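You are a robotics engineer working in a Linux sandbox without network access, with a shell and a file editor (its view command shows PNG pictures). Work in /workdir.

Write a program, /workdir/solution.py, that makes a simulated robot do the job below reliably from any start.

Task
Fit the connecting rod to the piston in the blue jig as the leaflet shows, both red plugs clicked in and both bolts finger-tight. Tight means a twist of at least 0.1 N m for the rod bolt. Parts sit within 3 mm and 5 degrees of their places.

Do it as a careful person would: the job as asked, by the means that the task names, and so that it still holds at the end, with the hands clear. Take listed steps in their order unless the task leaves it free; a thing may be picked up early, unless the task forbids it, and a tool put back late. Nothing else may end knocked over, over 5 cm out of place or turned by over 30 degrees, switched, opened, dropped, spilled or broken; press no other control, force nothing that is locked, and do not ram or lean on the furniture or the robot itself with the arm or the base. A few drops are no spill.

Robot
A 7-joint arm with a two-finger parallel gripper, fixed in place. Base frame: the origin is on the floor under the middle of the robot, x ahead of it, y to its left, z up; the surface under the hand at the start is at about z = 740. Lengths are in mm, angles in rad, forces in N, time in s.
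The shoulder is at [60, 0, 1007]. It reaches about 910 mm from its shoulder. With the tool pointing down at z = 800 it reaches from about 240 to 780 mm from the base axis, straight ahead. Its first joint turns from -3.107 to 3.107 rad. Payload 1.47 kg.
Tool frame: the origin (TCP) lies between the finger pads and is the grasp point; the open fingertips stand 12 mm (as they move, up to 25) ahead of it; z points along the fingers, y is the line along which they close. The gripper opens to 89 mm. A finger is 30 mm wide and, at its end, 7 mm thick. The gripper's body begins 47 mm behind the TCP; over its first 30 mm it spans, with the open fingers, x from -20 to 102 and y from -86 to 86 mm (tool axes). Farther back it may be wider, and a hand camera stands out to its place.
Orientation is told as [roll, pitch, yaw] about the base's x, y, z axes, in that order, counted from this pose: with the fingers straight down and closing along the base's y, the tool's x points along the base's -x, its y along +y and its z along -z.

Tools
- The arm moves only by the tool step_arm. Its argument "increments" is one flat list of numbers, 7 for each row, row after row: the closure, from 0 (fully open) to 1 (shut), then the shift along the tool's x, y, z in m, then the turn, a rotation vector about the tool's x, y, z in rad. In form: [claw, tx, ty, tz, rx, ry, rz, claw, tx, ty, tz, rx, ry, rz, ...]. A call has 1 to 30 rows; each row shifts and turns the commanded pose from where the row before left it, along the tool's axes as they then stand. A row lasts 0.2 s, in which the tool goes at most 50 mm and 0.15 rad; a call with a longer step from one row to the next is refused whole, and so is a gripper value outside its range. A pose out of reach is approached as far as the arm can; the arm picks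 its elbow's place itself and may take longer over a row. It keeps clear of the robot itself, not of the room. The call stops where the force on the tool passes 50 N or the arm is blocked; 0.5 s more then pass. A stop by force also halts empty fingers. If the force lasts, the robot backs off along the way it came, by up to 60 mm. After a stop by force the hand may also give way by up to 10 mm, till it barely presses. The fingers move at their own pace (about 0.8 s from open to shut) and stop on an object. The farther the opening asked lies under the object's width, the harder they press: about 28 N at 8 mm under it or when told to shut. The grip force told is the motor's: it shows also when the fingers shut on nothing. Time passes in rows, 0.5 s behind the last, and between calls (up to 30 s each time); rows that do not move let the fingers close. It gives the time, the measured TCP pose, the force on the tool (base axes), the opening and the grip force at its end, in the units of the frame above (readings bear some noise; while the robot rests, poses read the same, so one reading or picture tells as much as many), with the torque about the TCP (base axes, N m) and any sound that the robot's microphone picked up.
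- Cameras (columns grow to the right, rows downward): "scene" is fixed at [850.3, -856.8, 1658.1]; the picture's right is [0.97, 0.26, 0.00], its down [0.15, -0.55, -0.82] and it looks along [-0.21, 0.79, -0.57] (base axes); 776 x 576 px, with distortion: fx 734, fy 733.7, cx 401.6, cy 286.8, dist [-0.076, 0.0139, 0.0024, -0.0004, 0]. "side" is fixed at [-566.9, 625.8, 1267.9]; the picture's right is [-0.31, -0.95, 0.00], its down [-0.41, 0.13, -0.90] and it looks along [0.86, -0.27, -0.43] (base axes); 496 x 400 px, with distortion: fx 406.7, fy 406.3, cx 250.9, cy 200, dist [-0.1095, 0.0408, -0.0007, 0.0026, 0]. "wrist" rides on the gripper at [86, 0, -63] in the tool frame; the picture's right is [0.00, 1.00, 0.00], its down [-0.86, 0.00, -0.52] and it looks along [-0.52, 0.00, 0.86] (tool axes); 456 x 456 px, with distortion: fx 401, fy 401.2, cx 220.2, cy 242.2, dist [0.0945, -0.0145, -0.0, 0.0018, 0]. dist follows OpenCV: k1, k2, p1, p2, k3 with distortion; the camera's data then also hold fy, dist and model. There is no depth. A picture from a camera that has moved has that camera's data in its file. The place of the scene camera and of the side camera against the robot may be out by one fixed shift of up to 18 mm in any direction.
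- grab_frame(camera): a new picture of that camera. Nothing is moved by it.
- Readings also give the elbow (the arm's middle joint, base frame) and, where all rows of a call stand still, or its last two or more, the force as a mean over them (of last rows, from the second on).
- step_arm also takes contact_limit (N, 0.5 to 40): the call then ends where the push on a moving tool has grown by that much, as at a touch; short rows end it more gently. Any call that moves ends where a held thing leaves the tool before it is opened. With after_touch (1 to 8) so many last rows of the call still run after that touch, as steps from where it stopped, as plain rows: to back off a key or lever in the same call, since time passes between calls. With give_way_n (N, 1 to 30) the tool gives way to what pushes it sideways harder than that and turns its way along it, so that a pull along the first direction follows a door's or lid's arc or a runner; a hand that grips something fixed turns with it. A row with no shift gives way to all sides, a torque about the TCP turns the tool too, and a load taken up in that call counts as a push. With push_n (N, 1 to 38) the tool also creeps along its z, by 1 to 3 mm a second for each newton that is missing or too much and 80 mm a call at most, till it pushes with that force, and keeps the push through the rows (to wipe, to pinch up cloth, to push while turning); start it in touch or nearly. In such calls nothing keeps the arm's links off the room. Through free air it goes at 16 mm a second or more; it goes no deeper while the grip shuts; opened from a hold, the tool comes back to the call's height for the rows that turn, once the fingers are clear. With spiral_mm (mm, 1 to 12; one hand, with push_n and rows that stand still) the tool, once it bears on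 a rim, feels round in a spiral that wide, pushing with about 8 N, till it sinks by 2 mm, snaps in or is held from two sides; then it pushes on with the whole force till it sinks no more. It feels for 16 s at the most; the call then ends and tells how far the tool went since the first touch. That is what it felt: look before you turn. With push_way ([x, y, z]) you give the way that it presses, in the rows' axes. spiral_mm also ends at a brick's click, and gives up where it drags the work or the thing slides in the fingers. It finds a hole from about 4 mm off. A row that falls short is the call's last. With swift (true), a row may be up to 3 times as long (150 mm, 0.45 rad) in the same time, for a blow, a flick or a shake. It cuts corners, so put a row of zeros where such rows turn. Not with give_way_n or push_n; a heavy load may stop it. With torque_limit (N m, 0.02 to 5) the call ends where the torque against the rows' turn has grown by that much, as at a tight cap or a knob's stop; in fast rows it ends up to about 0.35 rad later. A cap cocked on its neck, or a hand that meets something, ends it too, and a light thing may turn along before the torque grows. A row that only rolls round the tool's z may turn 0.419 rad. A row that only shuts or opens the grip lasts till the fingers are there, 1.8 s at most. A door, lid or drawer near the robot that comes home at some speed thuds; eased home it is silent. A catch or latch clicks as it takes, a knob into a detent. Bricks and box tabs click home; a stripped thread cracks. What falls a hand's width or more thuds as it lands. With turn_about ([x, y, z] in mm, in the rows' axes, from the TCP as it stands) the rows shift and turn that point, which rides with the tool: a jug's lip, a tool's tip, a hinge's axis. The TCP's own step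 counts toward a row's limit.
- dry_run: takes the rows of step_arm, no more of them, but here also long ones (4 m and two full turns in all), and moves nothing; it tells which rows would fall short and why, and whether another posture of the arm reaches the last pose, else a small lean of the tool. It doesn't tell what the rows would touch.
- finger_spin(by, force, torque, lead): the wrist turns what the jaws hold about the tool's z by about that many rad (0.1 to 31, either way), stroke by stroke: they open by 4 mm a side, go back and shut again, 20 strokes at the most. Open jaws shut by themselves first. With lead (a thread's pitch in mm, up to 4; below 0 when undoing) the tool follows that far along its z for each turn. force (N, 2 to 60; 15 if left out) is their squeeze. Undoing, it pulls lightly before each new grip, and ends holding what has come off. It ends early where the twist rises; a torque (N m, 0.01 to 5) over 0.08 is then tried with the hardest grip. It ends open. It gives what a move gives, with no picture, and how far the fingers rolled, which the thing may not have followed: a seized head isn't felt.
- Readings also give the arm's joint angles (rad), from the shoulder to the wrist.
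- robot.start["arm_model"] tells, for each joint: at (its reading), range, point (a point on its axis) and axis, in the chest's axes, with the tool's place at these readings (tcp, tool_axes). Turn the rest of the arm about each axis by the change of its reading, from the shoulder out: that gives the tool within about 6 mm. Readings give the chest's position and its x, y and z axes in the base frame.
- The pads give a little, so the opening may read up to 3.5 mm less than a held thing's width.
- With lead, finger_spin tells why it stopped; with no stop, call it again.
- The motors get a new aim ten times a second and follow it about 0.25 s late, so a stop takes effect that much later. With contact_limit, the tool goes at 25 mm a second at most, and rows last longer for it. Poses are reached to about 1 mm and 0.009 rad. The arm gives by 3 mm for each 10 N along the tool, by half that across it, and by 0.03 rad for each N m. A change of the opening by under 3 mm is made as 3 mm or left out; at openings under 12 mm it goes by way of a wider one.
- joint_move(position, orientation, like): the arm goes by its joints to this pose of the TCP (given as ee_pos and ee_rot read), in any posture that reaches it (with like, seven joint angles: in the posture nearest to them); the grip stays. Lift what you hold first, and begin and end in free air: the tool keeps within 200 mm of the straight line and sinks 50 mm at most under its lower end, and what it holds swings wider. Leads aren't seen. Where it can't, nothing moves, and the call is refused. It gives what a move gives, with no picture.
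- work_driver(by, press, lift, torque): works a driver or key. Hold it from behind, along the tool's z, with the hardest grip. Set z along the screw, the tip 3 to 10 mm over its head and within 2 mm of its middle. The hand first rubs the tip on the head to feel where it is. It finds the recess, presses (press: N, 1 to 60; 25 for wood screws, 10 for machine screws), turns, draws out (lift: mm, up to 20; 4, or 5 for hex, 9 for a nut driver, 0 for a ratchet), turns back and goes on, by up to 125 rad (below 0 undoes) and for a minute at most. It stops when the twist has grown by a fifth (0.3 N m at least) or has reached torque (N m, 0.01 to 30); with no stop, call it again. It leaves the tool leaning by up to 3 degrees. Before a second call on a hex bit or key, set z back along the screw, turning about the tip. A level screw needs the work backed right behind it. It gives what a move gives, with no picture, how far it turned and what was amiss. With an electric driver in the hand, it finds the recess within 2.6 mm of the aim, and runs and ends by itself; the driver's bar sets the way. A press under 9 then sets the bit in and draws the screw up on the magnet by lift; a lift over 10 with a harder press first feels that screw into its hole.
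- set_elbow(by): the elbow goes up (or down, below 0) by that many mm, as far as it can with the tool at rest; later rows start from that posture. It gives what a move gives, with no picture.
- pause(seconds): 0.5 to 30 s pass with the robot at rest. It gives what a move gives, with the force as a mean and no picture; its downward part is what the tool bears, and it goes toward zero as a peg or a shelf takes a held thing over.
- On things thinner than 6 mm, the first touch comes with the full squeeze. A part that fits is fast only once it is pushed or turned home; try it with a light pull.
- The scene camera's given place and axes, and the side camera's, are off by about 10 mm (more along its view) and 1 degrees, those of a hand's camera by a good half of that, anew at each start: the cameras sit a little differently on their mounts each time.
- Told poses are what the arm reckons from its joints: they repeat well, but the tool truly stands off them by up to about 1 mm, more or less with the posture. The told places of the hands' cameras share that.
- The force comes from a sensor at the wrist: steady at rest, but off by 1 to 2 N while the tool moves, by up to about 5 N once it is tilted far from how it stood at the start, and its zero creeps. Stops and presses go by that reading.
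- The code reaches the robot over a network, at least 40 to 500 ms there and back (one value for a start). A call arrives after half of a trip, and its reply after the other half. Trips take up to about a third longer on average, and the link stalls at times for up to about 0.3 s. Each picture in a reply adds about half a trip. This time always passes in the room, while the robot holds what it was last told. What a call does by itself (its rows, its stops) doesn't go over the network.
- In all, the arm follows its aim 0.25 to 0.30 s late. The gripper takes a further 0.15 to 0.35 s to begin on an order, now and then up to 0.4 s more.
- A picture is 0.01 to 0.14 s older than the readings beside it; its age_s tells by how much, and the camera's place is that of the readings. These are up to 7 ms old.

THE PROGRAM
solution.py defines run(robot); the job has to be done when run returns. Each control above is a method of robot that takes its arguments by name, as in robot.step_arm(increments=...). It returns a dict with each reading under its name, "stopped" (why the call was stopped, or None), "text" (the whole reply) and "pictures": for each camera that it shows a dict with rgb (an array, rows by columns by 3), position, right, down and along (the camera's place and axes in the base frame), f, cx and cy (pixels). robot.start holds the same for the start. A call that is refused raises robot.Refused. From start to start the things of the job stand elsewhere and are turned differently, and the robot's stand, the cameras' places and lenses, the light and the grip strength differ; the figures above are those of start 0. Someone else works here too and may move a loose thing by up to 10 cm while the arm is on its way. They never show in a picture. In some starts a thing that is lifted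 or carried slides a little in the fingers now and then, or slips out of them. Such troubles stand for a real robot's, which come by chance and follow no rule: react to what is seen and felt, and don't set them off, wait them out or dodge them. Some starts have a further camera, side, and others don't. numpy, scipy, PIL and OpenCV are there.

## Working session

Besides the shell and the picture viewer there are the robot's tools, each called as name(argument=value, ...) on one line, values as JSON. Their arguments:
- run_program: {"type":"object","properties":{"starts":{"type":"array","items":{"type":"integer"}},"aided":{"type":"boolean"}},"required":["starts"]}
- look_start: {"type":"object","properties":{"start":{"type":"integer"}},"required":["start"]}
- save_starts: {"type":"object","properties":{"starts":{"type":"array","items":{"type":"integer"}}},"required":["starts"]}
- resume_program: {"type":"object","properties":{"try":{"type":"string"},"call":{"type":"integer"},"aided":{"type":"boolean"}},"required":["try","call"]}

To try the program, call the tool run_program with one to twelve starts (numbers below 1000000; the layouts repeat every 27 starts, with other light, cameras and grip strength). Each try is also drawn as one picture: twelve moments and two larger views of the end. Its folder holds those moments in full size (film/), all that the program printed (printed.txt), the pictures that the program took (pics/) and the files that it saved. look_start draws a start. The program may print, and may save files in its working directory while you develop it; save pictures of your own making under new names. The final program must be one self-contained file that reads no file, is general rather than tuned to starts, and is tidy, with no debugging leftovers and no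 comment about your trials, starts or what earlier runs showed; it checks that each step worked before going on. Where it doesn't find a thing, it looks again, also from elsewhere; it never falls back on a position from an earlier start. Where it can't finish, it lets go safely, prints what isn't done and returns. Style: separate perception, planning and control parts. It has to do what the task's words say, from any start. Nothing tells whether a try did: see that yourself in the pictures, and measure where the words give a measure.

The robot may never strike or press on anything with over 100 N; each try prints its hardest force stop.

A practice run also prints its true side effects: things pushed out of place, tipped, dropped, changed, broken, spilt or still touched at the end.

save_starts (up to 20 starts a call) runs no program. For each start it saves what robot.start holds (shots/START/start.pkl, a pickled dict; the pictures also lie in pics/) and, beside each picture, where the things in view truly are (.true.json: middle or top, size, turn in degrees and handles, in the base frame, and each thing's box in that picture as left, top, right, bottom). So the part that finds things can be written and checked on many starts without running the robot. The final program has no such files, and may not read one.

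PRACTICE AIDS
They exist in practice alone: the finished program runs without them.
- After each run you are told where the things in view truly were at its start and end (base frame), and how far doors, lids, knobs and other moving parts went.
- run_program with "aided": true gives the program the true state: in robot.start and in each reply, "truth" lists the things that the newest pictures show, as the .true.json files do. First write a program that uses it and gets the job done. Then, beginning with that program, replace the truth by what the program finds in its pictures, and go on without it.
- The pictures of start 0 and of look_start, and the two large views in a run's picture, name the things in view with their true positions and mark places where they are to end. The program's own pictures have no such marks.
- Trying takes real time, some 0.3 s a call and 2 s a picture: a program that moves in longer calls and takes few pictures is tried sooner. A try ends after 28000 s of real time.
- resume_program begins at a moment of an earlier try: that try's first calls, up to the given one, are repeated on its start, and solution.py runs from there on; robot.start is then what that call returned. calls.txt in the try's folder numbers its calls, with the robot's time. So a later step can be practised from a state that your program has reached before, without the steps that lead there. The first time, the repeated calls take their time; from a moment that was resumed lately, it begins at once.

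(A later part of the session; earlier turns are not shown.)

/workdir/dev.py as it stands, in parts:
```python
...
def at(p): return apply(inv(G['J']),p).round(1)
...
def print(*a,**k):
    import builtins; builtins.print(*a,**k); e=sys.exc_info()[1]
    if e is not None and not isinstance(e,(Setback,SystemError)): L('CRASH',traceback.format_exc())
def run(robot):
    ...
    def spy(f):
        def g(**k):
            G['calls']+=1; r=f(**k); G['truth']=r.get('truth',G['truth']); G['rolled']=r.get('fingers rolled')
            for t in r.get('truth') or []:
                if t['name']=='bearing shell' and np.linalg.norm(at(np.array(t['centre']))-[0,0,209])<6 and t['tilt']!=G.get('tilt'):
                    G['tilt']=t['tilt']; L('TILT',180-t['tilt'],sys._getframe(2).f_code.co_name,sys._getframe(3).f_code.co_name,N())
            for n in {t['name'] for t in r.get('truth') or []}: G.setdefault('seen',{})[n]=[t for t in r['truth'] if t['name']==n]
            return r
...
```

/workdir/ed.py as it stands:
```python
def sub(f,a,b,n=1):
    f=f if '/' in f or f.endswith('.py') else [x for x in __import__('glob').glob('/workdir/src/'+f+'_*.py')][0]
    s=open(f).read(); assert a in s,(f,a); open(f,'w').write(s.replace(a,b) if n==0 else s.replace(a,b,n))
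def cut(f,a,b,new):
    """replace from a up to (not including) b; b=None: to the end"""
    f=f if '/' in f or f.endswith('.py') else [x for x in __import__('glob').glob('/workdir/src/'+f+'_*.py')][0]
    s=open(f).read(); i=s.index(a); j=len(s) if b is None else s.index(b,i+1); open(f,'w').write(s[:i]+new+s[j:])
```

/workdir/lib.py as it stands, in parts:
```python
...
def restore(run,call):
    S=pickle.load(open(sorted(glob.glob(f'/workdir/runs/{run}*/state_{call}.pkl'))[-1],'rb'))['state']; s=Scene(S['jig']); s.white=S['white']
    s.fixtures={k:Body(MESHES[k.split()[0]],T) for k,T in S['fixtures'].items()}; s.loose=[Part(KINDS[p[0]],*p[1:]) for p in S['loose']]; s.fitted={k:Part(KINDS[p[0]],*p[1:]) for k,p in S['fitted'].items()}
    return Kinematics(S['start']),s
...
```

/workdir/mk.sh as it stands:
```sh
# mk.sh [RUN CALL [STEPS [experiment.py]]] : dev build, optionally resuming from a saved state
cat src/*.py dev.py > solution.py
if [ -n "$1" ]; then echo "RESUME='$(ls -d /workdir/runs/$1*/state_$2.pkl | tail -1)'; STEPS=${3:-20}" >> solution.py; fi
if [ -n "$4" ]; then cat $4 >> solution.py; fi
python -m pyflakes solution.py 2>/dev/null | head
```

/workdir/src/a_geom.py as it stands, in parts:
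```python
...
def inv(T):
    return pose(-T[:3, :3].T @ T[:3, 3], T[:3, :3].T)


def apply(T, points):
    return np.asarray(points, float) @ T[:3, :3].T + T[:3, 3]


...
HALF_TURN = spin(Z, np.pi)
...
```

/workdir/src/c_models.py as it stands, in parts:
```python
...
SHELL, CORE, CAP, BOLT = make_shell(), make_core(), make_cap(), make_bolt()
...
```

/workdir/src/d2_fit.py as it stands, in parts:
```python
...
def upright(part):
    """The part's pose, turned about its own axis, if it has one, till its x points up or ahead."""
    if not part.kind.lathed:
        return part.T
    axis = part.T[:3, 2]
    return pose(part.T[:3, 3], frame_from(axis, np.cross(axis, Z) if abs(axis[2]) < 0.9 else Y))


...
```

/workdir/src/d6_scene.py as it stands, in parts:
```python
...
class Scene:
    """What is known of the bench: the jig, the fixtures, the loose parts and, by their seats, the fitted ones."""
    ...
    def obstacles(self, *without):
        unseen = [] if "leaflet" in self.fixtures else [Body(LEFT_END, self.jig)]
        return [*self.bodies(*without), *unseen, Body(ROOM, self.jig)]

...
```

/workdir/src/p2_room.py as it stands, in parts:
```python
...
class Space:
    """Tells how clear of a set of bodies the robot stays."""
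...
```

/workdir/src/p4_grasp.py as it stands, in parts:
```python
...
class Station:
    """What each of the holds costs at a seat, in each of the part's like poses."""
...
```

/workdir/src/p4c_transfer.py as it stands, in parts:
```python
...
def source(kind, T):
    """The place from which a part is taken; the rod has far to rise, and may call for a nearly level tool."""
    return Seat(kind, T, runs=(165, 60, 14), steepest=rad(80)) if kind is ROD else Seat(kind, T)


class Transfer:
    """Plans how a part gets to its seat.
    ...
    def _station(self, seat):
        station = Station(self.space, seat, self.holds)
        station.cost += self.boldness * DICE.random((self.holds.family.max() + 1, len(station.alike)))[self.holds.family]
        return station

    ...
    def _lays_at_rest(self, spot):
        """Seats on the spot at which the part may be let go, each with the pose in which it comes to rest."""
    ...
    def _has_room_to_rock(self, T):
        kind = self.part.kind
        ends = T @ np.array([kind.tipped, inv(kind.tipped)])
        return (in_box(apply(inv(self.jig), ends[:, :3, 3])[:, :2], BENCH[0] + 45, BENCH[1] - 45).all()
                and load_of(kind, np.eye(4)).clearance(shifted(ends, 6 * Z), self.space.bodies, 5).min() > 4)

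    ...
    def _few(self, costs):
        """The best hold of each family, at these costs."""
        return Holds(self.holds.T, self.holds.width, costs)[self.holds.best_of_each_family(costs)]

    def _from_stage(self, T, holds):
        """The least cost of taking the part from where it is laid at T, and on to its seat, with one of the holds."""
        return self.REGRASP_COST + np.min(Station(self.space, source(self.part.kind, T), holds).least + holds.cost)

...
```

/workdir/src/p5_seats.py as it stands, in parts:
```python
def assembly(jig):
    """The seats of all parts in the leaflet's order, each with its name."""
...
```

```bash
cd /workdir && grep -v "^      confirm\|jig seen\|pads\|touch 4" runs/067_start112/log.txt | cut -c1-170 | head -120
```

```text
confirm True cap [453.8 -96.5  -0.2] lying 0.67 by 0.3 mm 0.0 deg [c311 p1]
picked op 24.0 refit 0.3 mm 0.1 deg [c321 p3]
carried [448.7  12.9  57.1] tilt 70 lean 70 cam 99 gap 30 op 49.0 [c324 p3]
advanced short -0.4 [449.2  12.7  56.7] F[ 0.3 -0.6 -1. ] op 24.0  [c325 p3]
left [449.1  12.6  65.1] F[ 0.2 -0.1  0.4] op 48.8  [c327 p3]
cap laid True 70
search None [476.6  12.7  16.6]
    confirm True core [440.9  65.3  27.5] lying 0.54 by 0.3 mm 0.3 deg [c346 p9]
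    confirm True shell [365.2 -33.   -0.4] lying 0.67 by 0.4 mm 0.1 deg [c346 p9]
    confirm False cap [492.5  12.6  10.7] z[-0.94  0.    0.35] 1.00 by 0.0 mm 0.0 deg [c346 p9]
  review 6 new: cap [500.3   3.3  -0.4] lying 0.62 doubts [] lacking [] 5s [c346 p9]
== lower shell 0.0 [c346 p9] clock 674 real 54 cpu 9
  confirm True shell [365.2 -33.4  -0.4] lying 0.63 by 0.4 mm 0.1 deg [c352 p11]
  plan ('[365.2 -33.4  41. ] tilt 0 lean 0 cam -68', 'w 23.7 op 37', 'STAGE [380. -67.   0.]') 40s
  picked op 23.6 refit 0.4 mm 0.0 deg [c362 p13]
  carried [380.2 -67.   41. ] tilt 0 lean 0 cam 0 gap 0 op 36.7 [c363 p13]
  advanced short 0.0 [381.  -66.7  41. ] F[ 0.3 -0.1  0.8] op 23.6 the force on the tool changed by as much as w [c365 p13]
  left [380.2 -67.1  86.4] F[0.1 0.1 0.9] op 37.2  [c367 p13]
  confirm True shell [379.9 -68.   -0.2] lying 0.62 by 1.6 mm 0.4 deg [c374 p15]
  plan ('[379.9 -68.   41.1] tilt 0 lean 0 cam 0', 'w 23.7 op 37', 'STAGE [380. -67.   0.]') 42s
  picked op 23.6 refit 0.5 mm 0.1 deg [c383 p17]
  carried [379.5 -67.   41.3] tilt 0 lean 0 cam 0 gap 0 op 36.7 [c384 p17]
  advanced short -0.6 [379.9 -66.1  40.7] F[-0.3 -0.1  1.5] op 23.6 the force on the tool changed by as much as w [c386 p17]
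  left [379.1 -66.9  85.7] F[ 0.2 -0.2  0.6] op 37.2  [c388 p17]
  confirm True shell [379.8 -67.6  -0.2] lying 0.61 by 1.5 mm 0.2 deg [c395 p19]
  plan ('[379.8 -67.6  41.1] tilt 0 lean 0 cam -0', 'w 23.7 op 37', 'STAGE [380. -67.   0.]') 41s
  picked op 23.6 refit 0.6 mm 0.0 deg [c404 p21]
  carried [380.1 -67.   41.9] tilt 0 lean 0 cam 0 gap 0 op 36.7 [c405 p21]
  advanced short 0.0 [380.7 -67.   41.9] F[-0.2 -0.2  1.3] op 23.6 the force on the tool changed by as much as w [c407 p21]
  left [380.1 -67.6  87.3] F[-0.1  0.   0.4] op 37.2  [c409 p21]
  confirm True shell [381.  -67.3  -0.3] lying 0.62 by 0.7 mm 0.3 deg [c416 p23]
  plan ('[381.1 -67.3  41.1] tilt 0 lean 0 cam 0', 'w 23.7 op 37', 'STAGE [380. -67.   0.]') 40s
  picked op 23.6 refit 0.3 mm 0.1 deg [c425 p25]
  carried [380.3 -67.   41.2] tilt 0 lean 0 cam 0 gap 0 op 36.7 [c426 p25]
  advanced short -0.2 [380.6 -66.6  40.9] F[0.1 0.3 0.8] op 23.6 the force on the tool changed by as much as w [c428 p25]
  left [380.1 -67.3  86.3] F[0.2 0.1 0.7] op 37.2  [c430 p25]
  confirm True shell [380.2 -66.8  -0.3] lying 0.61 by 0.2 mm 0.2 deg [c437 p27]
  plan ('[380.2 -66.8  41.1] tilt 0 lean 0 cam 0', 'w 23.7 op 37', 'STAGE [380. -67.   0.]') 41s
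  picked op 23.6 refit 0.4 mm 0.0 deg [c446 p29]
  carried [380.4 -67.   41.5] tilt 0 lean 0 cam 0 gap 0 op 36.7 [c447 p29]
  advanced short -0.2 [381.  -66.5  41.3] F[-0.4 -0.2  1. ] op 23.6 the force on the tool changed by as much as w [c449 p29]
  left [380.3 -67.4  86.9] F[0.  0.  0.6] op 37.2  [c451 p29]
  confirm True shell [380.3 -67.6  -0.3] lying 0.60 by 1.2 mm 0.3 deg [c458 p31]
  plan ('[380.3 -67.6  41. ] tilt 0 lean 0 cam 0', 'w 23.7 op 37', 'STAGE [380. -67.   0.]') 41s
  picked op 23.6 refit 0.4 mm 0.1 deg [c467 p33]
  carried [380.1 -67.   41.7] tilt 0 lean 0 cam 0 gap 0 op 36.7 [c468 p33]
  advanced short -0.2 [381.  -66.8  41.5] F[-0.1 -0.4  0.8] op 23.6 the force on the tool changed by as much as w [c470 p33]
  left [380.1 -67.2  87. ] F[-0.3 -0.3  0.1] op 37.2  [c472 p33]
  !!! no good hold on the shell was found [c472 p33]
== lower shell 0.5 [c472 p33] clock 1072 real 574 cpu 286
  confirm True shell [381.  -67.2  -0.1] lying 0.59 by 0.4 mm 0.1 deg [c479 p35]
  confirm True shell [381.  -67.1  -0.3] lying 0.62 by 0.2 mm 0.3 deg [c486 p37]
  plan ('[381.1 -67.1  41. ] tilt 0 lean 0 cam 0', 'w 23.7 op 37', 'STAGE [ 460. -112.    0.]') 41s
  picked op 23.6 refit 0.0 mm 0.1 deg [c494 p39]
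  carried [ 460.1 -112.    41.4] tilt 0 lean -0 cam 150 gap 0 op 36.7 [c496 p39]
  advanced short -0.1 [ 460.3 -111.7   41.3] F[-0.1  0.1  1. ] op 23.6 the force on the tool changed by as much as w [c498 p39]
  left [ 460.  -112.1   86.8] F[-0.1  0.   0.6] op 37.2  [c500 p39]
  confirm True shell [ 461.1 -112.4   -0.4] lying 0.71 by 1.1 mm 0.2 deg [c506 p41]
  plan ('[ 461.1 -112.4   40.9] tilt 0 lean -0 cam 150', 'w 23.7 op 37', 'STAGE [360.  23.   0.]') 41s
  picked op 23.6 refit 0.3 mm 0.1 deg [c515 p43]
  carried [359.7  22.8  41.3] tilt 0 lean -0 cam 30 gap 0 op 36.7 [c517 p43]
  advanced short 0.2 [360.4  22.9  41.4] F[-0.7 -0.2  1.1] op 23.6 the force on the tool changed by as much as w [c519 p43]
  left [360.1  22.6  86.9] F[-0.4 -0.1  0.6] op 37.2  [c521 p43]
  confirm True shell [361.7  23.   -0. ] lying 0.65 by 1.0 mm 0.2 deg [c528 p45]
  plan ('[361.7  23.1  41.3] tilt 0 lean -0 cam 31', 'w 23.7 op 37', 'STAGE [560. -82.   0.]') 41s
  picked op 23.6 refit 0.4 mm 0.1 deg [c536 p47]
  carried [559.8 -82.4  41.4] tilt 0 lean -0 cam 60 gap 0 op 36.7 [c538 p47]
  advanced short -0.0 [560.1 -82.9  41.3] F[ 0.  -0.2  1.3] op 23.6 the force on the tool changed by as much as w [c540 p47]
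  left [559.9 -82.5  86.6] F[ 0.  -0.1  0.4] op 37.2  [c542 p47]
  confirm True shell [560.8 -83.1  -0.6] lying 0.61 by 0.9 mm 0.3 deg [c549 p49]
  plan ('[560.8 -83.1  40.7] tilt 0 lean -0 cam 60', 'w 23.7 op 37', 'STAGE [360.  23.   0.]') 39s
  picked op 23.6 refit 0.3 mm 0.0 deg [c558 p51]
  carried [360.1  23.   41.7] tilt 0 lean -0 cam 30 gap 0 op 36.7 [c560 p51]
  advanced short -0.6 [360.3  22.9  41. ] F[-0.2 -0.4  0.6] op 23.6 the force on the tool changed by as much as w [c562 p51]
  left [360.1  23.1  86.5] F[-0.5 -0.1  0.6] op 37.2  [c564 p51]
  confirm True shell [361.   22.7  -0.3] lying 0.67 by 0.8 mm 0.2 deg [c571 p53]
  plan ('[361.   22.7  41.1] tilt 0 lean -0 cam 30', 'w 23.7 op 37', 'STAGE [560. -82.   0.]') 42s
  picked op 23.6 refit 0.2 mm 0.1 deg [c579 p55]
  carried [560.  -81.9  41.2] tilt 0 lean -0 cam 120 gap 0 op 36.7 [c581 p55]
  advanced short -0.1 [560.  -81.7  41. ] F[-0.2 -0.3  1.6] op 23.6 the force on the tool changed by as much as w [c583 p55]
  left [559.9 -81.7  86.8] F[-0.3 -0.3  0.9] op 37.2  [c585 p55]
  confirm True shell [560.7 -82.4  -0.6] lying 0.76 by 1.0 mm 0.2 deg [c592 p57]
  plan ('[560.8 -82.4  40.8] tilt 0 lean 0 cam -60', 'w 23.7 op 37', 'STAGE [380. -67.   0.]') 42s
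  picked op 23.6 refit 0.3 mm 0.1 deg [c600 p59]
  carried [380.4 -67.   41.3] tilt 0 lean 0 cam 0 gap 0 op 36.7 [c601 p59]
  advanced short -0.4 [380.7 -66.7  40.9] F[ 0.  -0.1  1.5] op 23.6 the force on the tool changed by as much as w [c603 p59]
  left [380.  -67.2  85.7] F[ 0.  -0.1  0.8] op 37.2  [c605 p59]
  !!! no good hold on the shell was found [c605 p59]
== lower shell 1.0 [c605 p59] clock 1484 real 1085 cpu 568
  confirm True shell [379.9 -67.7  -0.3] lying 0.62 by 1.1 mm 0.1 deg [c612 p61]
  plan ('[380.  -67.7  41. ] tilt 0 lean 0 cam -0', 'w 23.7 op 37', 'STAGE [ 460. -112.    0.]') 43s
  picked op 23.6 refit 0.2 mm 0.2 deg [c621 p63]
  carried [ 460.  -112.    41.5] tilt 0 lean -0 cam 90 gap 0 op 36.7 [c623 p63]
  advanced short -0.1 [ 459.8 -112.    41.4] F[-0.2 -0.5  1.6] op 23.6 the force on the tool changed by as much as w [c625 p63]
  left [ 459.9 -112.    87.3] F[-0.1 -0.5  0.8] op 37.2  [c627 p63]
  confirm True shell [ 460.1 -112.7   -0.4] lying 0.66 by 0.7 mm 0.1 deg [c633 p65]
  plan ('[ 460.1 -112.7   41. ] tilt 0 lean -0 cam 90', 'w 23.7 op 37', 'STAGE [ 460. -112.    0.]') 41s
  picked op 23.6 refit 0.1 mm 0.1 deg [c641 p67]
  carried [ 460.  -112.    41.2] tilt 0 lean -0 cam 150 gap 0 op 36.7 [c642 p67]
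  advanced short -0.2 [ 460.2 -112.    41.1] F[ 0.2 -0.4  1.8] op 23.6 the force on the tool changed by as much as w [c644 p67]
  left [ 460.2 -111.8   86.7] F[ 0.1 -0.3  0.8] op 37.2  [c646 p67]
  confirm True shell [ 460.3 -112.    -0.4] lying 0.75 by 0.2 mm 0.1 deg [c653 p69]
  plan ('[ 460.3 -112.    40.9] tilt 0 lean 0 cam -30', 'w 23.7 op 37', 'STAGE [360.  23.   0.]') 38s
  picked op 23.6 refit 0.4 mm 0.1 deg [c661 p71]
  carried [360.2  23.1  41.6] tilt 0 lean -0 cam 30 gap 0 op 36.7 [c662 p71]
  advanced short -0.4 [359.9  23.2  41.2] F[0.1 0.  0.9] op 23.6 the force on the tool changed by as much as w [c664 p71]
  left [360.3  23.2  85.8] F[-0.1  0.   0.6] op 37.2  [c666 p71]
  confirm True shell [359.7  22.6  -0.2] lying 0.64 by 0.5 mm 0.4 deg [c673 p73]
  plan ('[359.8  22.6  41.1] tilt 0 lean -0 cam 30', 'w 23.7 op 37', 'STAGE [380. -67.   0.]') 41s
  picked op 23.6 refit 0.1 mm 0.1 deg [c681 p75]
  carried [379.9 -67.   41.3] tilt 0 lean 0 cam 0 gap 0 op 36.7 [c682 p75]
  advanced short 0.0 [380.7 -66.5  41.3] F[ 0.7 -0.2  1. ] op 23.6 the force on the tool changed by as much as w [c684 p75]
  left [380.1 -67.   86.7] F[ 0.5 -0.1  0.6] op 37.2  [c686 p75]
  confirm True shell [380.5 -67.8  -0.1] lying 0.59 by 1.2 mm 0.2 deg [c693 p77]
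  plan ('[380.6 -67.8  41.2] tilt 0 lean 0 cam -0', 'w 23.7 op 37', 'STAGE [ 460. -112.    0.]') 42s
  picked op 23.6 refit 0.1 mm 0.1 deg [c702 p79]
  carried [ 460.  -112.1   41.3] tilt 0 lean -0 cam 90 gap 0 op 36.7 [c704 p79]
  advanced short -0.0 [ 459.9 -111.9   41.3] F[0.8 0.  1.1] op 23.6 the force on the tool changed by as much as w [c706 p79]
  left [ 459.7 -112.1   86.2] F[0.6 0.  0.4] op 37.2  [c708 p79]
  confirm True shell [ 460.4 -112.8   -0.4] lying 0.65 by 1.1 mm 0.2 deg [c714 p81]
```

```bash
cd /workdir && export OMP_NUM_THREADS=1 OPENBLAS_NUM_THREADS=1 && cat > t71.py <<'E'
from lib import *
kin,s=restore('060_start112',304); jig=s.jig; seat=assembly(jig)['lower shell']
p=[p for p in s.loose if p.kind is SHELL and p.T[2,2]>0][0]
space=Space(kin,s.obstacles(p)); tr=Transfer(space,jig,p,seat,0); holds=tr.holds
print('spots',[apply(inv(jig),x).round() for x in tr.spots])
pick=tr._station(source(SHELL,upright(p))); to_pick=holds.cost+pick.least
print('pickable',np.isfinite(to_pick).sum(),'placeable',np.isfinite(tr.to_place).sum(),len(holds))
first=Station(space,pick.seat,holds[np.isfinite(to_pick)])
few=tr._few(tr.to_place)
for spot in tr.spots:
    for st,T in tr._lays_at_rest(spot):
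        there=Station(space,st,first.holds,first.alike)
        tot=there.least+first.least+first.holds.cost
        print(apply(inv(jig),st.T[:3,3]).round(),(jig[:3,:3].T@st.T[:3,2]).round(1),'tipped' if st.T is not T else '',np.isfinite(there.least).sum(),tot.min().round(1),round(tr._from_stage(T,few),1),flush=True)
E
python t71.py 2>&1 | awk '{print}' | head -130; sed -n 1,94p src/p4_grasp.py
```

```text
spots [array([360., -67.,   0.]), array([480., -22.,   0.]), array([360.,  38.,   0.]), array([560., -67.,   0.])]
pickable 402 placeable 344 2596
[360. -67.  26.] [-0. -0. -1.]  0 inf 6.3
[360. -67.  26.] [-0. -0. -1.]  0 inf 6.3
[360. -67.  26.] [-0. -0. -1.]  0 inf 6.3
[360. -67.  26.] [-0. -0. -1.]  0 inf 6.3
[360. -67.  26.] [-0. -0. -1.]  0 inf 6.3
[360. -67.  26.] [-0. -0. -1.]  0 inf 6.3
[360. -67.   0.] [0. 0. 1.]  402 0.0 inf
[360. -67.   0.] [0. 0. 1.]  402 0.0 inf
[360. -67.   0.] [0. 0. 1.]  402 0.0 inf
[360. -67.   0.] [0. 0. 1.]  402 0.0 inf
[360. -67.   0.] [0. 0. 1.]  402 0.0 inf
[360. -67.   0.] [0. 0. 1.]  402 0.0 inf
[360. -80.  12.] [-0.  1. -0.]  0 inf 13.1
[367. -78.  12.] [-0.5  0.9  0. ]  0 inf inf
[371. -74.  12.] [-0.9  0.5  0. ]  0 inf 13.2
[373. -67.  12.] [-1. -0.  0.]  0 inf 13.7
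[371. -60.  12.] [-0.9 -0.5  0. ]  0 inf inf
[367. -56.  12.] [-0.5 -0.9  0. ]  0 inf inf
[360. -54.  12.] [ 0. -1.  0.]  0 inf inf
[353. -56.  12.] [ 0.5 -0.9 -0. ]  0 inf 13.9
[349. -60.  12.] [ 0.9 -0.5 -0. ]  0 inf inf
[347. -67.  12.] [ 1.  0. -0.]  0 inf inf
[349. -74.  12.] [ 0.9  0.5 -0. ]  0 inf 13.1
[353. -78.  12.] [ 0.5  0.9 -0. ]  0 inf 13.2
[480. -22.  26.] [-0. -0. -1.]  0 inf 6.3
[480. -22.  26.] [-0. -0. -1.]  0 inf 6.3
[480. -22.  26.] [-0. -0. -1.]  0 inf 6.3
[480. -22.  26.] [-0. -0. -1.]  0 inf 6.3
[480. -22.  26.] [-0. -0. -1.]  0 inf 6.3
[480. -22.  26.] [-0. -0. -1.]  0 inf 6.3
[480. -22.   0.] [0. 0. 1.]  402 0.0 inf
[480. -22.   0.] [0. 0. 1.]  402 0.0 inf
[480. -22.   0.] [0. 0. 1.]  402 0.0 inf
[480. -22.   0.] [0. 0. 1.]  402 0.0 inf
[480. -22.   0.] [0. 0. 1.]  402 0.0 inf
[480. -22.   0.] [0. 0. 1.]  402 0.0 inf
[480. -35.  12.] [-0.  1. -0.]  0 inf 12.9
[487. -33.  12.] [-0.5  0.9  0. ]  0 inf 13.1
[491. -29.  12.] [-0.9  0.5  0. ]  0 inf inf
[493. -22.  12.] [-1. -0.  0.]  0 inf inf
[491. -15.  12.] [-0.9 -0.5  0. ]  0 inf inf
[487. -11.  12.] [-0.5 -0.9  0. ]  0 inf inf
[480.  -9.  12.] [ 0. -1.  0.]  0 inf inf
[473. -11.  12.] [ 0.5 -0.9 -0. ]  0 inf inf
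[469. -15.  12.] [ 0.9 -0.5 -0. ]  0 inf inf
[467. -22.  12.] [ 1.  0. -0.]  0 inf 13.0
[469. -29.  12.] [ 0.9  0.5 -0. ]  0 inf 13.5
[473. -33.  12.] [ 0.5  0.9 -0. ]  0 inf 13.1
[360.  38.  26.] [-0. -0. -1.]  0 inf 6.3
[360.  38.  26.] [-0. -0. -1.]  0 inf 6.3
[360.  38.  26.] [-0. -0. -1.]  0 inf 6.3
[360.  38.  26.] [-0. -0. -1.]  0 inf 6.3
[360.  38.  26.] [-0. -0. -1.]  0 inf 6.3
[360.  38.  26.] [-0. -0. -1.]  0 inf 6.3
[360.  38.   0.] [0. 0. 1.]  384 0.0 inf
[360.  38.   0.] [0. 0. 1.]  402 0.0 inf
[360.  38.   0.] [0. 0. 1.]  402 0.0 inf
[360.  38.   0.] [0. 0. 1.]  402 0.0 inf
[360.  38.   0.] [0. 0. 1.]  386 0.0 inf
[360.  38.   0.] [0. 0. 1.]  402 0.0 inf
[360.  25.  12.] [-0.  1. -0.]  0 inf 13.2
[367.  27.  12.] [-0.5  0.9  0. ]  0 inf 13.0
[371.  31.  12.] [-0.9  0.5  0. ]  0 inf inf
[373.  38.  12.] [-1. -0.  0.]  0 inf inf
[371.  45.  12.] [-0.9 -0.5  0. ]  0 inf inf
[367.  49.  12.] [-0.5 -0.9  0. ]  0 inf inf
[360.  51.  12.] [ 0. -1.  0.]  0 inf inf
[353.  49.  12.] [ 0.5 -0.9 -0. ]  0 inf inf
[349.  45.  12.] [ 0.9 -0.5 -0. ]  0 inf inf
[347.  38.  12.] [ 1.  0. -0.]  0 inf inf
[349.  31.  12.] [ 0.9  0.5 -0. ]  0 inf 13.8
[353.  27.  12.] [ 0.5  0.9 -0. ]  0 inf 14.0
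[560. -67.  26.] [-0. -0. -1.]  0 inf 6.3
[560. -67.  26.] [-0. -0. -1.]  0 inf 6.3
[560. -67.  26.] [-0. -0. -1.]  0 inf 6.3
[560. -67.  26.] [-0. -0. -1.]  0 inf 6.3
[560. -67.  26.] [-0. -0. -1.]  0 inf 6.3
[560. -67.  26.] [-0. -0. -1.]  0 inf 6.3
[560. -67.   0.] [0. 0. 1.]  394 0.0 inf
[560. -67.   0.] [0. 0. 1.]  402 0.0 inf
[560. -67.   0.] [0. 0. 1.]  402 0.0 inf
[560. -67.   0.] [0. 0. 1.]  402 0.0 inf
[560. -67.   0.] [0. 0. 1.]  310 0.0 inf
[560. -67.   0.] [0. 0. 1.]  402 0.0 inf
[560. -80.  12.] [-0.  1. -0.]  0 inf 12.8
[567. -78.  12.] [-0.5  0.9  0. ]  0 inf inf
[571. -74.  12.] [-0.9  0.5  0. ]  0 inf inf
[573. -67.  12.] [-1. -0.  0.]  0 inf inf
[571. -60.  12.] [-0.9 -0.5  0. ]  0 inf inf
[567. -56.  12.] [-0.5 -0.9  0. ]  0 inf inf
[560. -54.  12.] [ 0. -1.  0.]  0 inf inf
[553. -56.  12.] [ 0.5 -0.9 -0. ]  0 inf inf
[549. -60.  12.] [ 0.9 -0.5 -0. ]  0 inf 12.8
[547. -67.  12.] [ 1.  0. -0.]  0 inf 13.1
[549. -74.  12.] [ 0.9  0.5 -0. ]  0 inf 13.3
[553. -78.  12.] [ 0.5  0.9 -0. ]  0 inf 13.2
AS_IT_IS = np.eye(4)[None]


class Holds:
    """Poses of the tool in a part's frame, with the jaws' width and a cost for each.

    The holds of a family differ only in how far the jaws stand to one side.
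    """

    def __init__(self, T, width, cost=0.0, family=0):
        self.T = np.asarray(T, float).reshape(-1, 4, 4)
        self.width, self.cost, self.family = (np.broadcast_to(v, len(self.T)) for v in (width, cost, family))

    def __len__(self):
        return len(self.T)

    def __getitem__(self, index):
        return Holds(self.T[index], self.width[index], self.cost[index], self.family[index])

    def best_of_each_family(self, costs):
        order = np.argsort(costs)
        order = order[np.isfinite(costs[order])]
        return order[np.unique(self.family[order], return_index=True)[1]]


@functools.lru_cache(None)
def holds_of(kind):
    """All the holds that the grips of a kind of part allow."""
    found = []
    families = [(grip, tilt, side) for grip in kind.grips for tilt in grip.tilts for side in (1, -1)]
    for family, (grip, tilt, side) in enumerate(families):
        R = frame_from(turn(grip.across * tilt) @ grip.toward, side * grip.across)
        slide, depth = grid(grip.slides, grip.depths).T[:, :, None]
        slide = slide * side
        sideways, _, ahead = ((grip.contacts - grip.anchor) @ R).T
        inside = np.minimum(np.minimum(14.5 - np.abs(sideways - slide), depth - 1 - ahead), 34 + ahead - depth)
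        cover = np.clip(inside / 2, 0, 1)
        share = cover.sum(1) / grip.need
        off_middle = np.abs((cover * (sideways - slide)).sum(1)) / np.maximum(cover.sum(1), 1e-6)
        off_anchor = np.abs((cover * sideways).sum(1)) / np.maximum(cover.sum(1), 1e-6)
        cost = grip.cost + 2.5 * np.maximum(1 - share, 0) + 0.02 * off_middle + grip.centring * off_anchor
        behind = np.max((depth - 1 - ahead) * (inside > 0) * (np.abs(sideways - slide) < 12), axis=1)
        cost += 0.4 * shortfall(behind, grip.reserve)
        poses = np.array([pose(grip.anchor + R @ [s, 0, d - fingertip(grip.width)], R)
                          for s, d in zip(slide[:, 0], depth[:, 0])])
        loose = np.all([blades(grip.width + 1.8).clearance(poses @ pose(grip.margin * by), [Body(kind.mesh, np.eye(4))], 1) > 0.1
                        for by in ((X, -X, Z) if grip.margin else [Z])], axis=0)
        found += [(poses[i], grip.width, cost[i], 20 * family + i % len(grip.depths))
                  for i in np.flatnonzero(loose & (share > 0.4))]
    return Holds(*map(np.array, zip(*found)))


class Seat:
    """Where a part is to go, or lies: its pose, the way it goes in, and the lengths that this run may have.

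    Each option is a gap short of the pose at which the jaws may let go, how much wider
    than the part they then stand, and a cost. The bias is a further cost for each of the part's holds.
    """

    def __init__(self, kind, T, way=-Z, runs=(45, 14), options=((0, 13, 0), (0, 7, 0.6), (0, 4, 1.2)), steepest=rad(66),
                 bias=0.0):
        self.kind, self.T, self.way, self.runs = kind, T, way, runs
        self.options, self.steepest, self.bias = options, steepest, bias

    def short(self, gap):
        return shifted(self.T, -self.way * gap)


class Visit:
    """How the hand comes to a seat and leaves it.

    `tool` is its pose at the seat, `loaded` the pose clear of the seat with the part,
    `empty` that without it; each has its posture.
    """

    def __init__(self, hold, width, opening, gap, tool, loaded, empty):
        self.hold, self.width, self.opening, self.gap = hold, width, opening, gap
        (self.tool, self.q), (self.loaded, self.loaded_q), (self.empty, self.empty_q) = tool, loaded, empty

    def shift(self, by):
        self.tool, self.loaded, self.empty = (shifted(T, by) for T in (self.tool, self.loaded, self.empty))


class Station:
    """What each of the holds costs at a seat, in each of the part's like poses."""

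    def __init__(self, space, seat, holds, alike=None):
        self.space, self.seat, self.holds = space, seat, holds
        self.alike = seat.kind.alike if alike is None else alike
        poses = (seat.T @ self.alike @ holds.T[:, None]).reshape(-1, 4, 4)
        widths = np.repeat(holds.width, len(self.alike))
        tilt = np.arccos(np.clip(-poses[:, 2, 2], -1, 1))
        cost, self.option = np.full(len(poses), np.inf), np.zeros(len(poses), int)
        possible = (tilt < seat.steepest) & space.kinematics.in_reach(poses)
```

```bash
cd /workdir && export OMP_NUM_THREADS=1 OPENBLAS_NUM_THREADS=1 && python - <<'E'
from ed import *
sub('/workdir/src/p4c_transfer.py','np.array([kind.tipped, inv(kind.tipped)])','np.array([kind.tipped, HALF_TURN @ kind.tipped])')
E
(python t71.py 2>&1 | grep "tipped\|spots" | head -40) & (timeout 500 python t68.py arch,cap 4 9 13 2>&1); wait
```

```text
spots [array([360., -67.,   0.]), array([480., -22.,   0.]), array([360.,  38.,   0.]), array([560., -67.,   0.])]
[401. -67.  26.] [-1. -0.  0.] tipped 48 10.0 6.3
[396. -46.  26.] [-0.9 -0.5  0. ] tipped 136 9.7 6.3
[381. -31.  26.] [-0.5 -0.9  0. ] tipped 142 9.7 6.3
[360. -26.  26.] [ 0. -1.  0.] tipped 142 9.8 6.3
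[340. -32.  26.] [ 0.5 -0.9 -0. ] tipped 142 9.7 6.3
[325. -47.  26.] [ 0.9 -0.5 -0. ] tipped 60 9.8 6.3
[319. -67.  26.] [ 1.  0. -0.] tipped 78 10.3 6.3
[325. -88.  26.] [ 0.9  0.5 -0. ] tipped 12 10.5 6.3
[ 340. -103.   26.] [ 0.5  0.9 -0. ] tipped 0 inf 6.3
[ 360. -108.   26.] [-0.  1. -0.] tipped 72 9.7 6.3
[ 381. -102.   26.] [-0.5  0.9  0. ] tipped 84 9.8 6.3
[396. -87.  26.] [-0.9  0.5  0. ] tipped 80 9.8 6.3
[521. -22.  26.] [-1. -0.  0.] tipped 126 9.6 6.3
[516.  -1.  26.] [-0.9 -0.5  0. ] tipped 142 9.9 6.3
[501.  14.  26.] [-0.5 -0.9  0. ] tipped 108 9.8 6.3
[480.  19.  26.] [ 0. -1.  0.] tipped 114 9.5 6.3
[460.  13.  26.] [ 0.5 -0.9 -0. ] tipped 142 9.5 6.3
[445.  -2.  26.] [ 0.9 -0.5 -0. ] tipped 0 inf 6.3
[439. -22.  26.] [ 1.  0. -0.] tipped 0 inf 6.3
[445. -43.  26.] [ 0.9  0.5 -0. ] tipped 0 inf 6.3
[460. -58.  26.] [ 0.5  0.9 -0. ] tipped 0 inf 6.3
[480. -63.  26.] [-0.  1. -0.] tipped 0 inf 6.3
[501. -57.  26.] [-0.5  0.9  0. ] tipped 0 inf 6.3
[516. -42.  26.] [-0.9  0.5  0. ] tipped 106 9.4 6.3
[396.  59.  26.] [-0.9 -0.5  0. ] tipped 60 10.1 6.3
[381.  74.  26.] [-0.5 -0.9  0. ] tipped 124 9.7 6.3
[360.  79.  26.] [ 0. -1.  0.] tipped 142 9.7 6.3
[340.  73.  26.] [ 0.5 -0.9 -0. ] tipped 100 9.6 6.3
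[325.  17.  26.] [ 0.9  0.5 -0. ] tipped 0 inf 6.3
[340.   2.  26.] [ 0.5  0.9 -0. ] tipped 0 inf 6.3
[360.  -3.  26.] [-0.  1. -0.] tipped 0 inf 6.3
[381.   3.  26.] [-0.5  0.9  0. ] tipped 0 inf 6.3
[560. -26.  26.] [ 0. -1.  0.] tipped 142 9.4 6.3
[ 560. -108.   26.] [-0.  1. -0.] tipped 0 inf 6.3
4 arch [560. -72.  13.] grips tilt 45 lean  -0 cam   50 w 24 -> stage [516. -43.  26.] z[-0.87  0.5   0.  ] onward 13.4 tilt 45 lean  -0 cam  150 op 37 43s
4 cap [400.  18.  12.] grips tilt  0 lean  -0 cam   29 w 12 -> stage [ 500. -111.    6.] z[0.   0.47 0.88] onward 3.6 tilt 62 lean  62 cam  180 op 25 17s
9 arch [480.  33.  13.] grips tilt 45 lean   0 cam  124 w 24 -> stage [511. -38.  26.] z[ 0.71 -0.71  0.  ] onward 6.2 tilt 45 lean  -0 cam  -45 op 37 35s
9 cap [440. -72.  12.] grips tilt  0 lean  -0 cam   22 w 12 -> stage [441. -67.   6.] z[ 0.45 -0.12  0.88] onward 3.5 tilt 62 lean  62 cam   75 op 19 13s
13 arch [540. -72.  13.] grips tilt 45 lean  -0 cam   57 w 24 -> stage [440.  27.  26.] z[-0.97  0.26  0.  ] onward 13.4 tilt 45 lean   0 cam  165 op 37 41s
13 cap [ 160. -102.   12.] grips tilt  0 lean  -0 cam  -58 w 12 -> stage [419.  24.   6.] z[-0.33  0.33  0.88] onward 3.6 tilt 62 lean -62 cam   45 op 19 19s
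```

```bash
cd /workdir && cat > e_tip.py <<'E'
LIMIT=900
def experiment(job):
    c0=Scene.candidates
    def cand(s,seat):
        r=c0(s,seat)
        if seat is job.seats['lower shell']: r=[p for p in r if at(p.middle)[0]>250] or r
        return r
    Scene.candidates=cand
E
python - <<'E'
from ed import *
sub('/workdir/dev.py',"            G['calls']+=1; r=f(**k);","            if time.time()-G.setdefault('t0',time.time())>globals().get('LIMIT',5000): raise SystemError('dev stop')\n            G['calls']+=1; r=f(**k);")
E
sh mk.sh 060_start112 304 1 e_tip.py
```

```text
(no output)
```

resume_program(try="060_start112", call=304, aided=true)

```text
start 112: the program ran to its end; ended at 785 s after 94 calls; force stops 0; side effects: none; picture: runs/068_start112/film.png
truly, at the start (base frame, mm): connecting rod middle [461.0, -188.0, 831.0], turned -99.0 degrees; rod bearing cap middle [390.0, -494.0, 757.0], turned -19.0 degrees; bare piston middle [486.0, -40.0, 790.0], turned -90.0 degrees; gudgeon pin middle [463.0, 96.0, 761.0], turned 112.0 degrees; bearing shell middle [348.0, -166.0, 753.0], turned -69.0 degrees; bearing shell middle [453.0, -405.0, 753.0], turned -68.0 degrees; yellow transit core middle [552.0, -481.0, 768.0], turned 63.0 degrees; dowel sleeve middle [549.0, 57.0, 748.0], turned -148.0 degrees; dowel sleeve middle [528.0, 104.0, 756.0], turned 123.0 degrees; red pin plug middle [447.0, 174.0, 767.0], turned 79.0 degrees; red pin plug middle [411.0, -304.0, 767.0], turned 81.0 degrees; rod bolt middle [358.0, 25.0, 747.0], turned -61.0 degrees; orange rod stand middle [471.0, -189.0, 816.0], turned -99.0 degrees; narrow parts board middle [501.0, -310.0, 753.0], turned -92.0 degrees
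truly, at the end (base frame, mm): connecting rod middle [486.0, -40.0, 859.0], turned -90.0 degrees; rod bearing cap middle [390.0, -494.0, 757.0], turned -19.0 degrees; bare piston middle [486.0, -40.0, 790.0], turned -90.0 degrees; bearing shell middle [348.0, -166.0, 753.0], turned -69.0 degrees; bearing shell middle [486.0, -40.0, 923.0], turned -90.0 degrees; yellow transit core middle [552.0, -481.0, 768.0], turned 63.0 degrees; dowel sleeve middle [449.0, -41.0, 937.0], turned 33.0 degrees; dowel sleeve middle [522.0, -41.0, 937.0], turned 33.0 degrees; red pin plug middle [486.0, -3.0, 801.0], turned -180.0 degrees; red pin plug middle [486.0, -77.0, 801.0], turned 0.0 degrees; rod bolt middle [358.0, 25.0, 747.0], turned -61.0 degrees; orange rod stand middle [471.0, -189.0, 816.0], turned -99.0 degrees; wide parts board middle [467.0, 175.0, 759.0], turned -94.0 degrees
left []
```

```bash
cd /workdir && grep -v "^      confirm\|jig seen\|pads\|touch 4" runs/068_start112/log.txt | cut -c1-170 | head -60
```

```text
== lower shell 0.0 [c305 p-1] clock 614 real 2 cpu 1
  confirm True shell [365.2 -33.   -0.4] lying 0.65 by 0.4 mm 0.2 deg [c311 p1]
  plan ('[368.9 -42.2  34.9] tilt 45 lean 0 cam -68', 'w 23.7 op 37', 'STAGE [515.5 -42.5  26.4]') 15s
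  picked op 23.6 refit 0.5 mm 0.1 deg [c321 p3]
  carried [485.4 -25.1  36.4] tilt 45 lean 0 cam -30 gap 0 op 36.7 [c324 p3]
  advanced short -0.5 [485.6 -25.1  35.9] F[0.4 0.  1. ] op 23.6 the force on the tool changed by as much as w [c326 p3]
  left [457.3  -9.1  68.3] F[ 0.5 -0.2  0.6] op 36.8  [c328 p3]
  confirm False shell [515.7 -42.5  25.9] z[-0.87  0.5   0.  ] 1.00 by 0.0 mm 0.0 deg [c334 p5]
  search shell [504.2 -35.9  25.9]
    review 6 new: shell [480.3 -22.1  25.8] lying 0.63 doubts [[321.0, 53.0]] lacking [] 5s [c353 p11]
  confirm True shell [480.2 -22.1  25.8] lying 0.74 by 0.1 mm 0.1 deg [c359 p13]
  plan ('[475.  -19.1  26.4] tilt 0 lean -0 cam 150', 'w 23.7 op 37', '') 5s
  picked op 23.6 refit 0.2 mm 0.0 deg [c368 p15]
  carried [  0.    6.1 207.7] tilt 0 lean 0 cam 90 gap 11 op 31.7 [c371 p15]
  TILT 180 slide g [c374 p16]
  advanced short -5.6 [ -0.1   6.4 203.6] F[ 0.4 -0.2  1.3] op 23.6 the force on the tool changed by as much as w [c375 p16]
  left [ -0.7   6.5 249.6] F[ 0.3 -0.2  0.5] op 32.0  [c377 p16]
  check 0.61 [ 0.2 -0.2  0.5] r[ 1.6  0.2 -0.1] true [-1.  0. -1.] tilt 3 [c383 p18]
  ROLL 3.5 true [-1.  0. -0.] tilt 3 0s [c383 p18]
  advanced short -2.5 [ -0.1  23.4 220.6] F[-0.6 -2.6  9.7] op 16.0  [c389 p19]
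  check 0.72 [ 0.3 -0.5  0. ] r[-0.1  0.   0.1] true [-1.  1. -0.] tilt 0 [c396 p21]
  ROLL -0.1 true [-1.  0. -0.] tilt 0 0s [c396 p21]
FINAL lower shell [-1  0  0]/0;
end [c397 p21] clock 785 real 150 cpu 39
```

```bash
cd /workdir && rm -rf old/src_068 && cp -r src old/src_068 && cat src/*.py > v/final.py && python -m pyflakes v/final.py; awk 'length>120{print FILENAME": "FNR": "length}' src/*.py; grep -n "#" src/*.py | grep -v "=====" | cut -c1-160; sed -n 1,40p src/a_geom.py; for f in src/*.py; do echo "$f: $(tail -c 3 $f | xxd -p) $(head -c 2 $f | xxd -p)"; done
```

```text
src/c_models.py: 53: 123
src/c_models.py: 190: 121
src/c_models.py: 209: 122
src/d3_jig.py: 73: 123
src/d4_fixtures.py: 139: 128
src/d6_scene.py: 33: 127
src/d6_scene.py: 103: 123
src/p3_route.py: 56: 121
src/p4_grasp.py: 46: 129
src/p4_grasp.py: 117: 127
src/p4b_rough.py: 95: 130
src/p4c_transfer.py: 53: 121
src/p5_seats.py: 17: 123
src/p5_seats.py: 19: 141
src/p5_seats.py: 21: 148
src/p5_seats.py: 36: 121
src/p6_look.py: 28: 121
src/q1_arm.py: 115: 123
src/q2_lookout.py: 60: 121
src/q2_lookout.py: 83: 126
src/q4_job.py: 168: 124
src/q4_job.py: 188: 129
src/a_geom.py:22:# Geometry
src/c_models.py:2:# The things of the job
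src/c_models.py:6:SPLIT_HEIGHT = 196.1      # of the rod's split face, when the rod hangs in the jig
src/c_models.py:7:STAND_HEIGHT = 168.0      # of the same face in the orange stand
src/d1_view.py:2:# Perception
src/p1_kin.py:2:# Planning
src/q1_arm.py:2:# Control
"""Fits the connecting rod to the piston in the blue jig, step by step as the leaflet shows.

Lengths are in mm, angles in rad, poses are 4 x 4 matrices in the base frame.
The jig frame has its origin on the bench under the piston, x to the right along the
gudgeon pin, y towards the wall and z up.
"""
import collections
import contextlib
import copy
import functools
import itertools
import math

import cv2
import numpy as np
from scipy import ndimage
from scipy.sparse import csgraph
from scipy.optimize import least_squares
from scipy.spatial.transform import Rotation

# ======================================================================================
# Geometry
# ======================================================================================

X, Y, Z = np.eye(3)
TOOL_DOWN = np.diag([-1.0, 1.0, -1.0])
DICE = np.random.default_rng(0)
rad = np.radians


def unit(v):
    v = np.asarray(v, float)
    return v / np.maximum(np.linalg.norm(v, axis=-1, keepdims=True), 1e-12)


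def turn(rotvec):
    return Rotation.from_rotvec(rotvec).as_matrix()


def rotvec(R):
src/a_geom.py:  
src/b_mesh.py:  
src/c_models.py:  
src/d1_view.py:  
src/d2_fit.py:  
src/d3_jig.py:  
src/d4_fixtures.py:  
src/d5_parts.py:  
src/d6_scene.py:  
src/p1_kin.py:  
src/p2_room.py:  
src/p3_route.py:  
src/p4_grasp.py:  
src/p4b_rough.py:  
src/p4c_transfer.py:  
src/p5_seats.py:  
src/p6_look.py:  
src/q1_arm.py:  
src/q2_lookout.py:  
src/q3_handler.py:  
src/q4_job.py:  
python3.13: No module named pyflakes
bash: xxd: command not found
bash: xxd: command not found
bash: xxd: command not found
bash: xxd: command not found
bash: xxd: command not found
bash: xxd: command not found
bash: xxd: command not found
bash: xxd: command not found
bash: xxd: command not found
bash: xxd: command not found
bash: xxd: command not found
bash: xxd: command not found
bash: xxd: command not found
bash: xxd: command not found
bash: xxd: command not found
bash: xxd: command not found
bash: xxd: command not found
bash: xxd: command not found
bash: xxd: command not found
bash: xxd: command not found
bash: xxd: command not found
bash: xxd: command not found
bash: xxd: command not found
bash: xxd: command not found
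bash: xxd: command not found
bash: xxd: command not found
bash: xxd: command not found
bash: xxd: command not found
bash: xxd: command not found
bash: xxd: command not found
bash: xxd: command not found
bash: xxd: command not found
bash: xxd: command not found
bash: xxd: command not found
bash: xxd: command not found
bash: xxd: command not found
bash: xxd: command not found
bash: xxd: command not found
bash: xxd: command not found
bash: xxd: command not found
bash: xxd: command not found
bash: xxd: command not found
```

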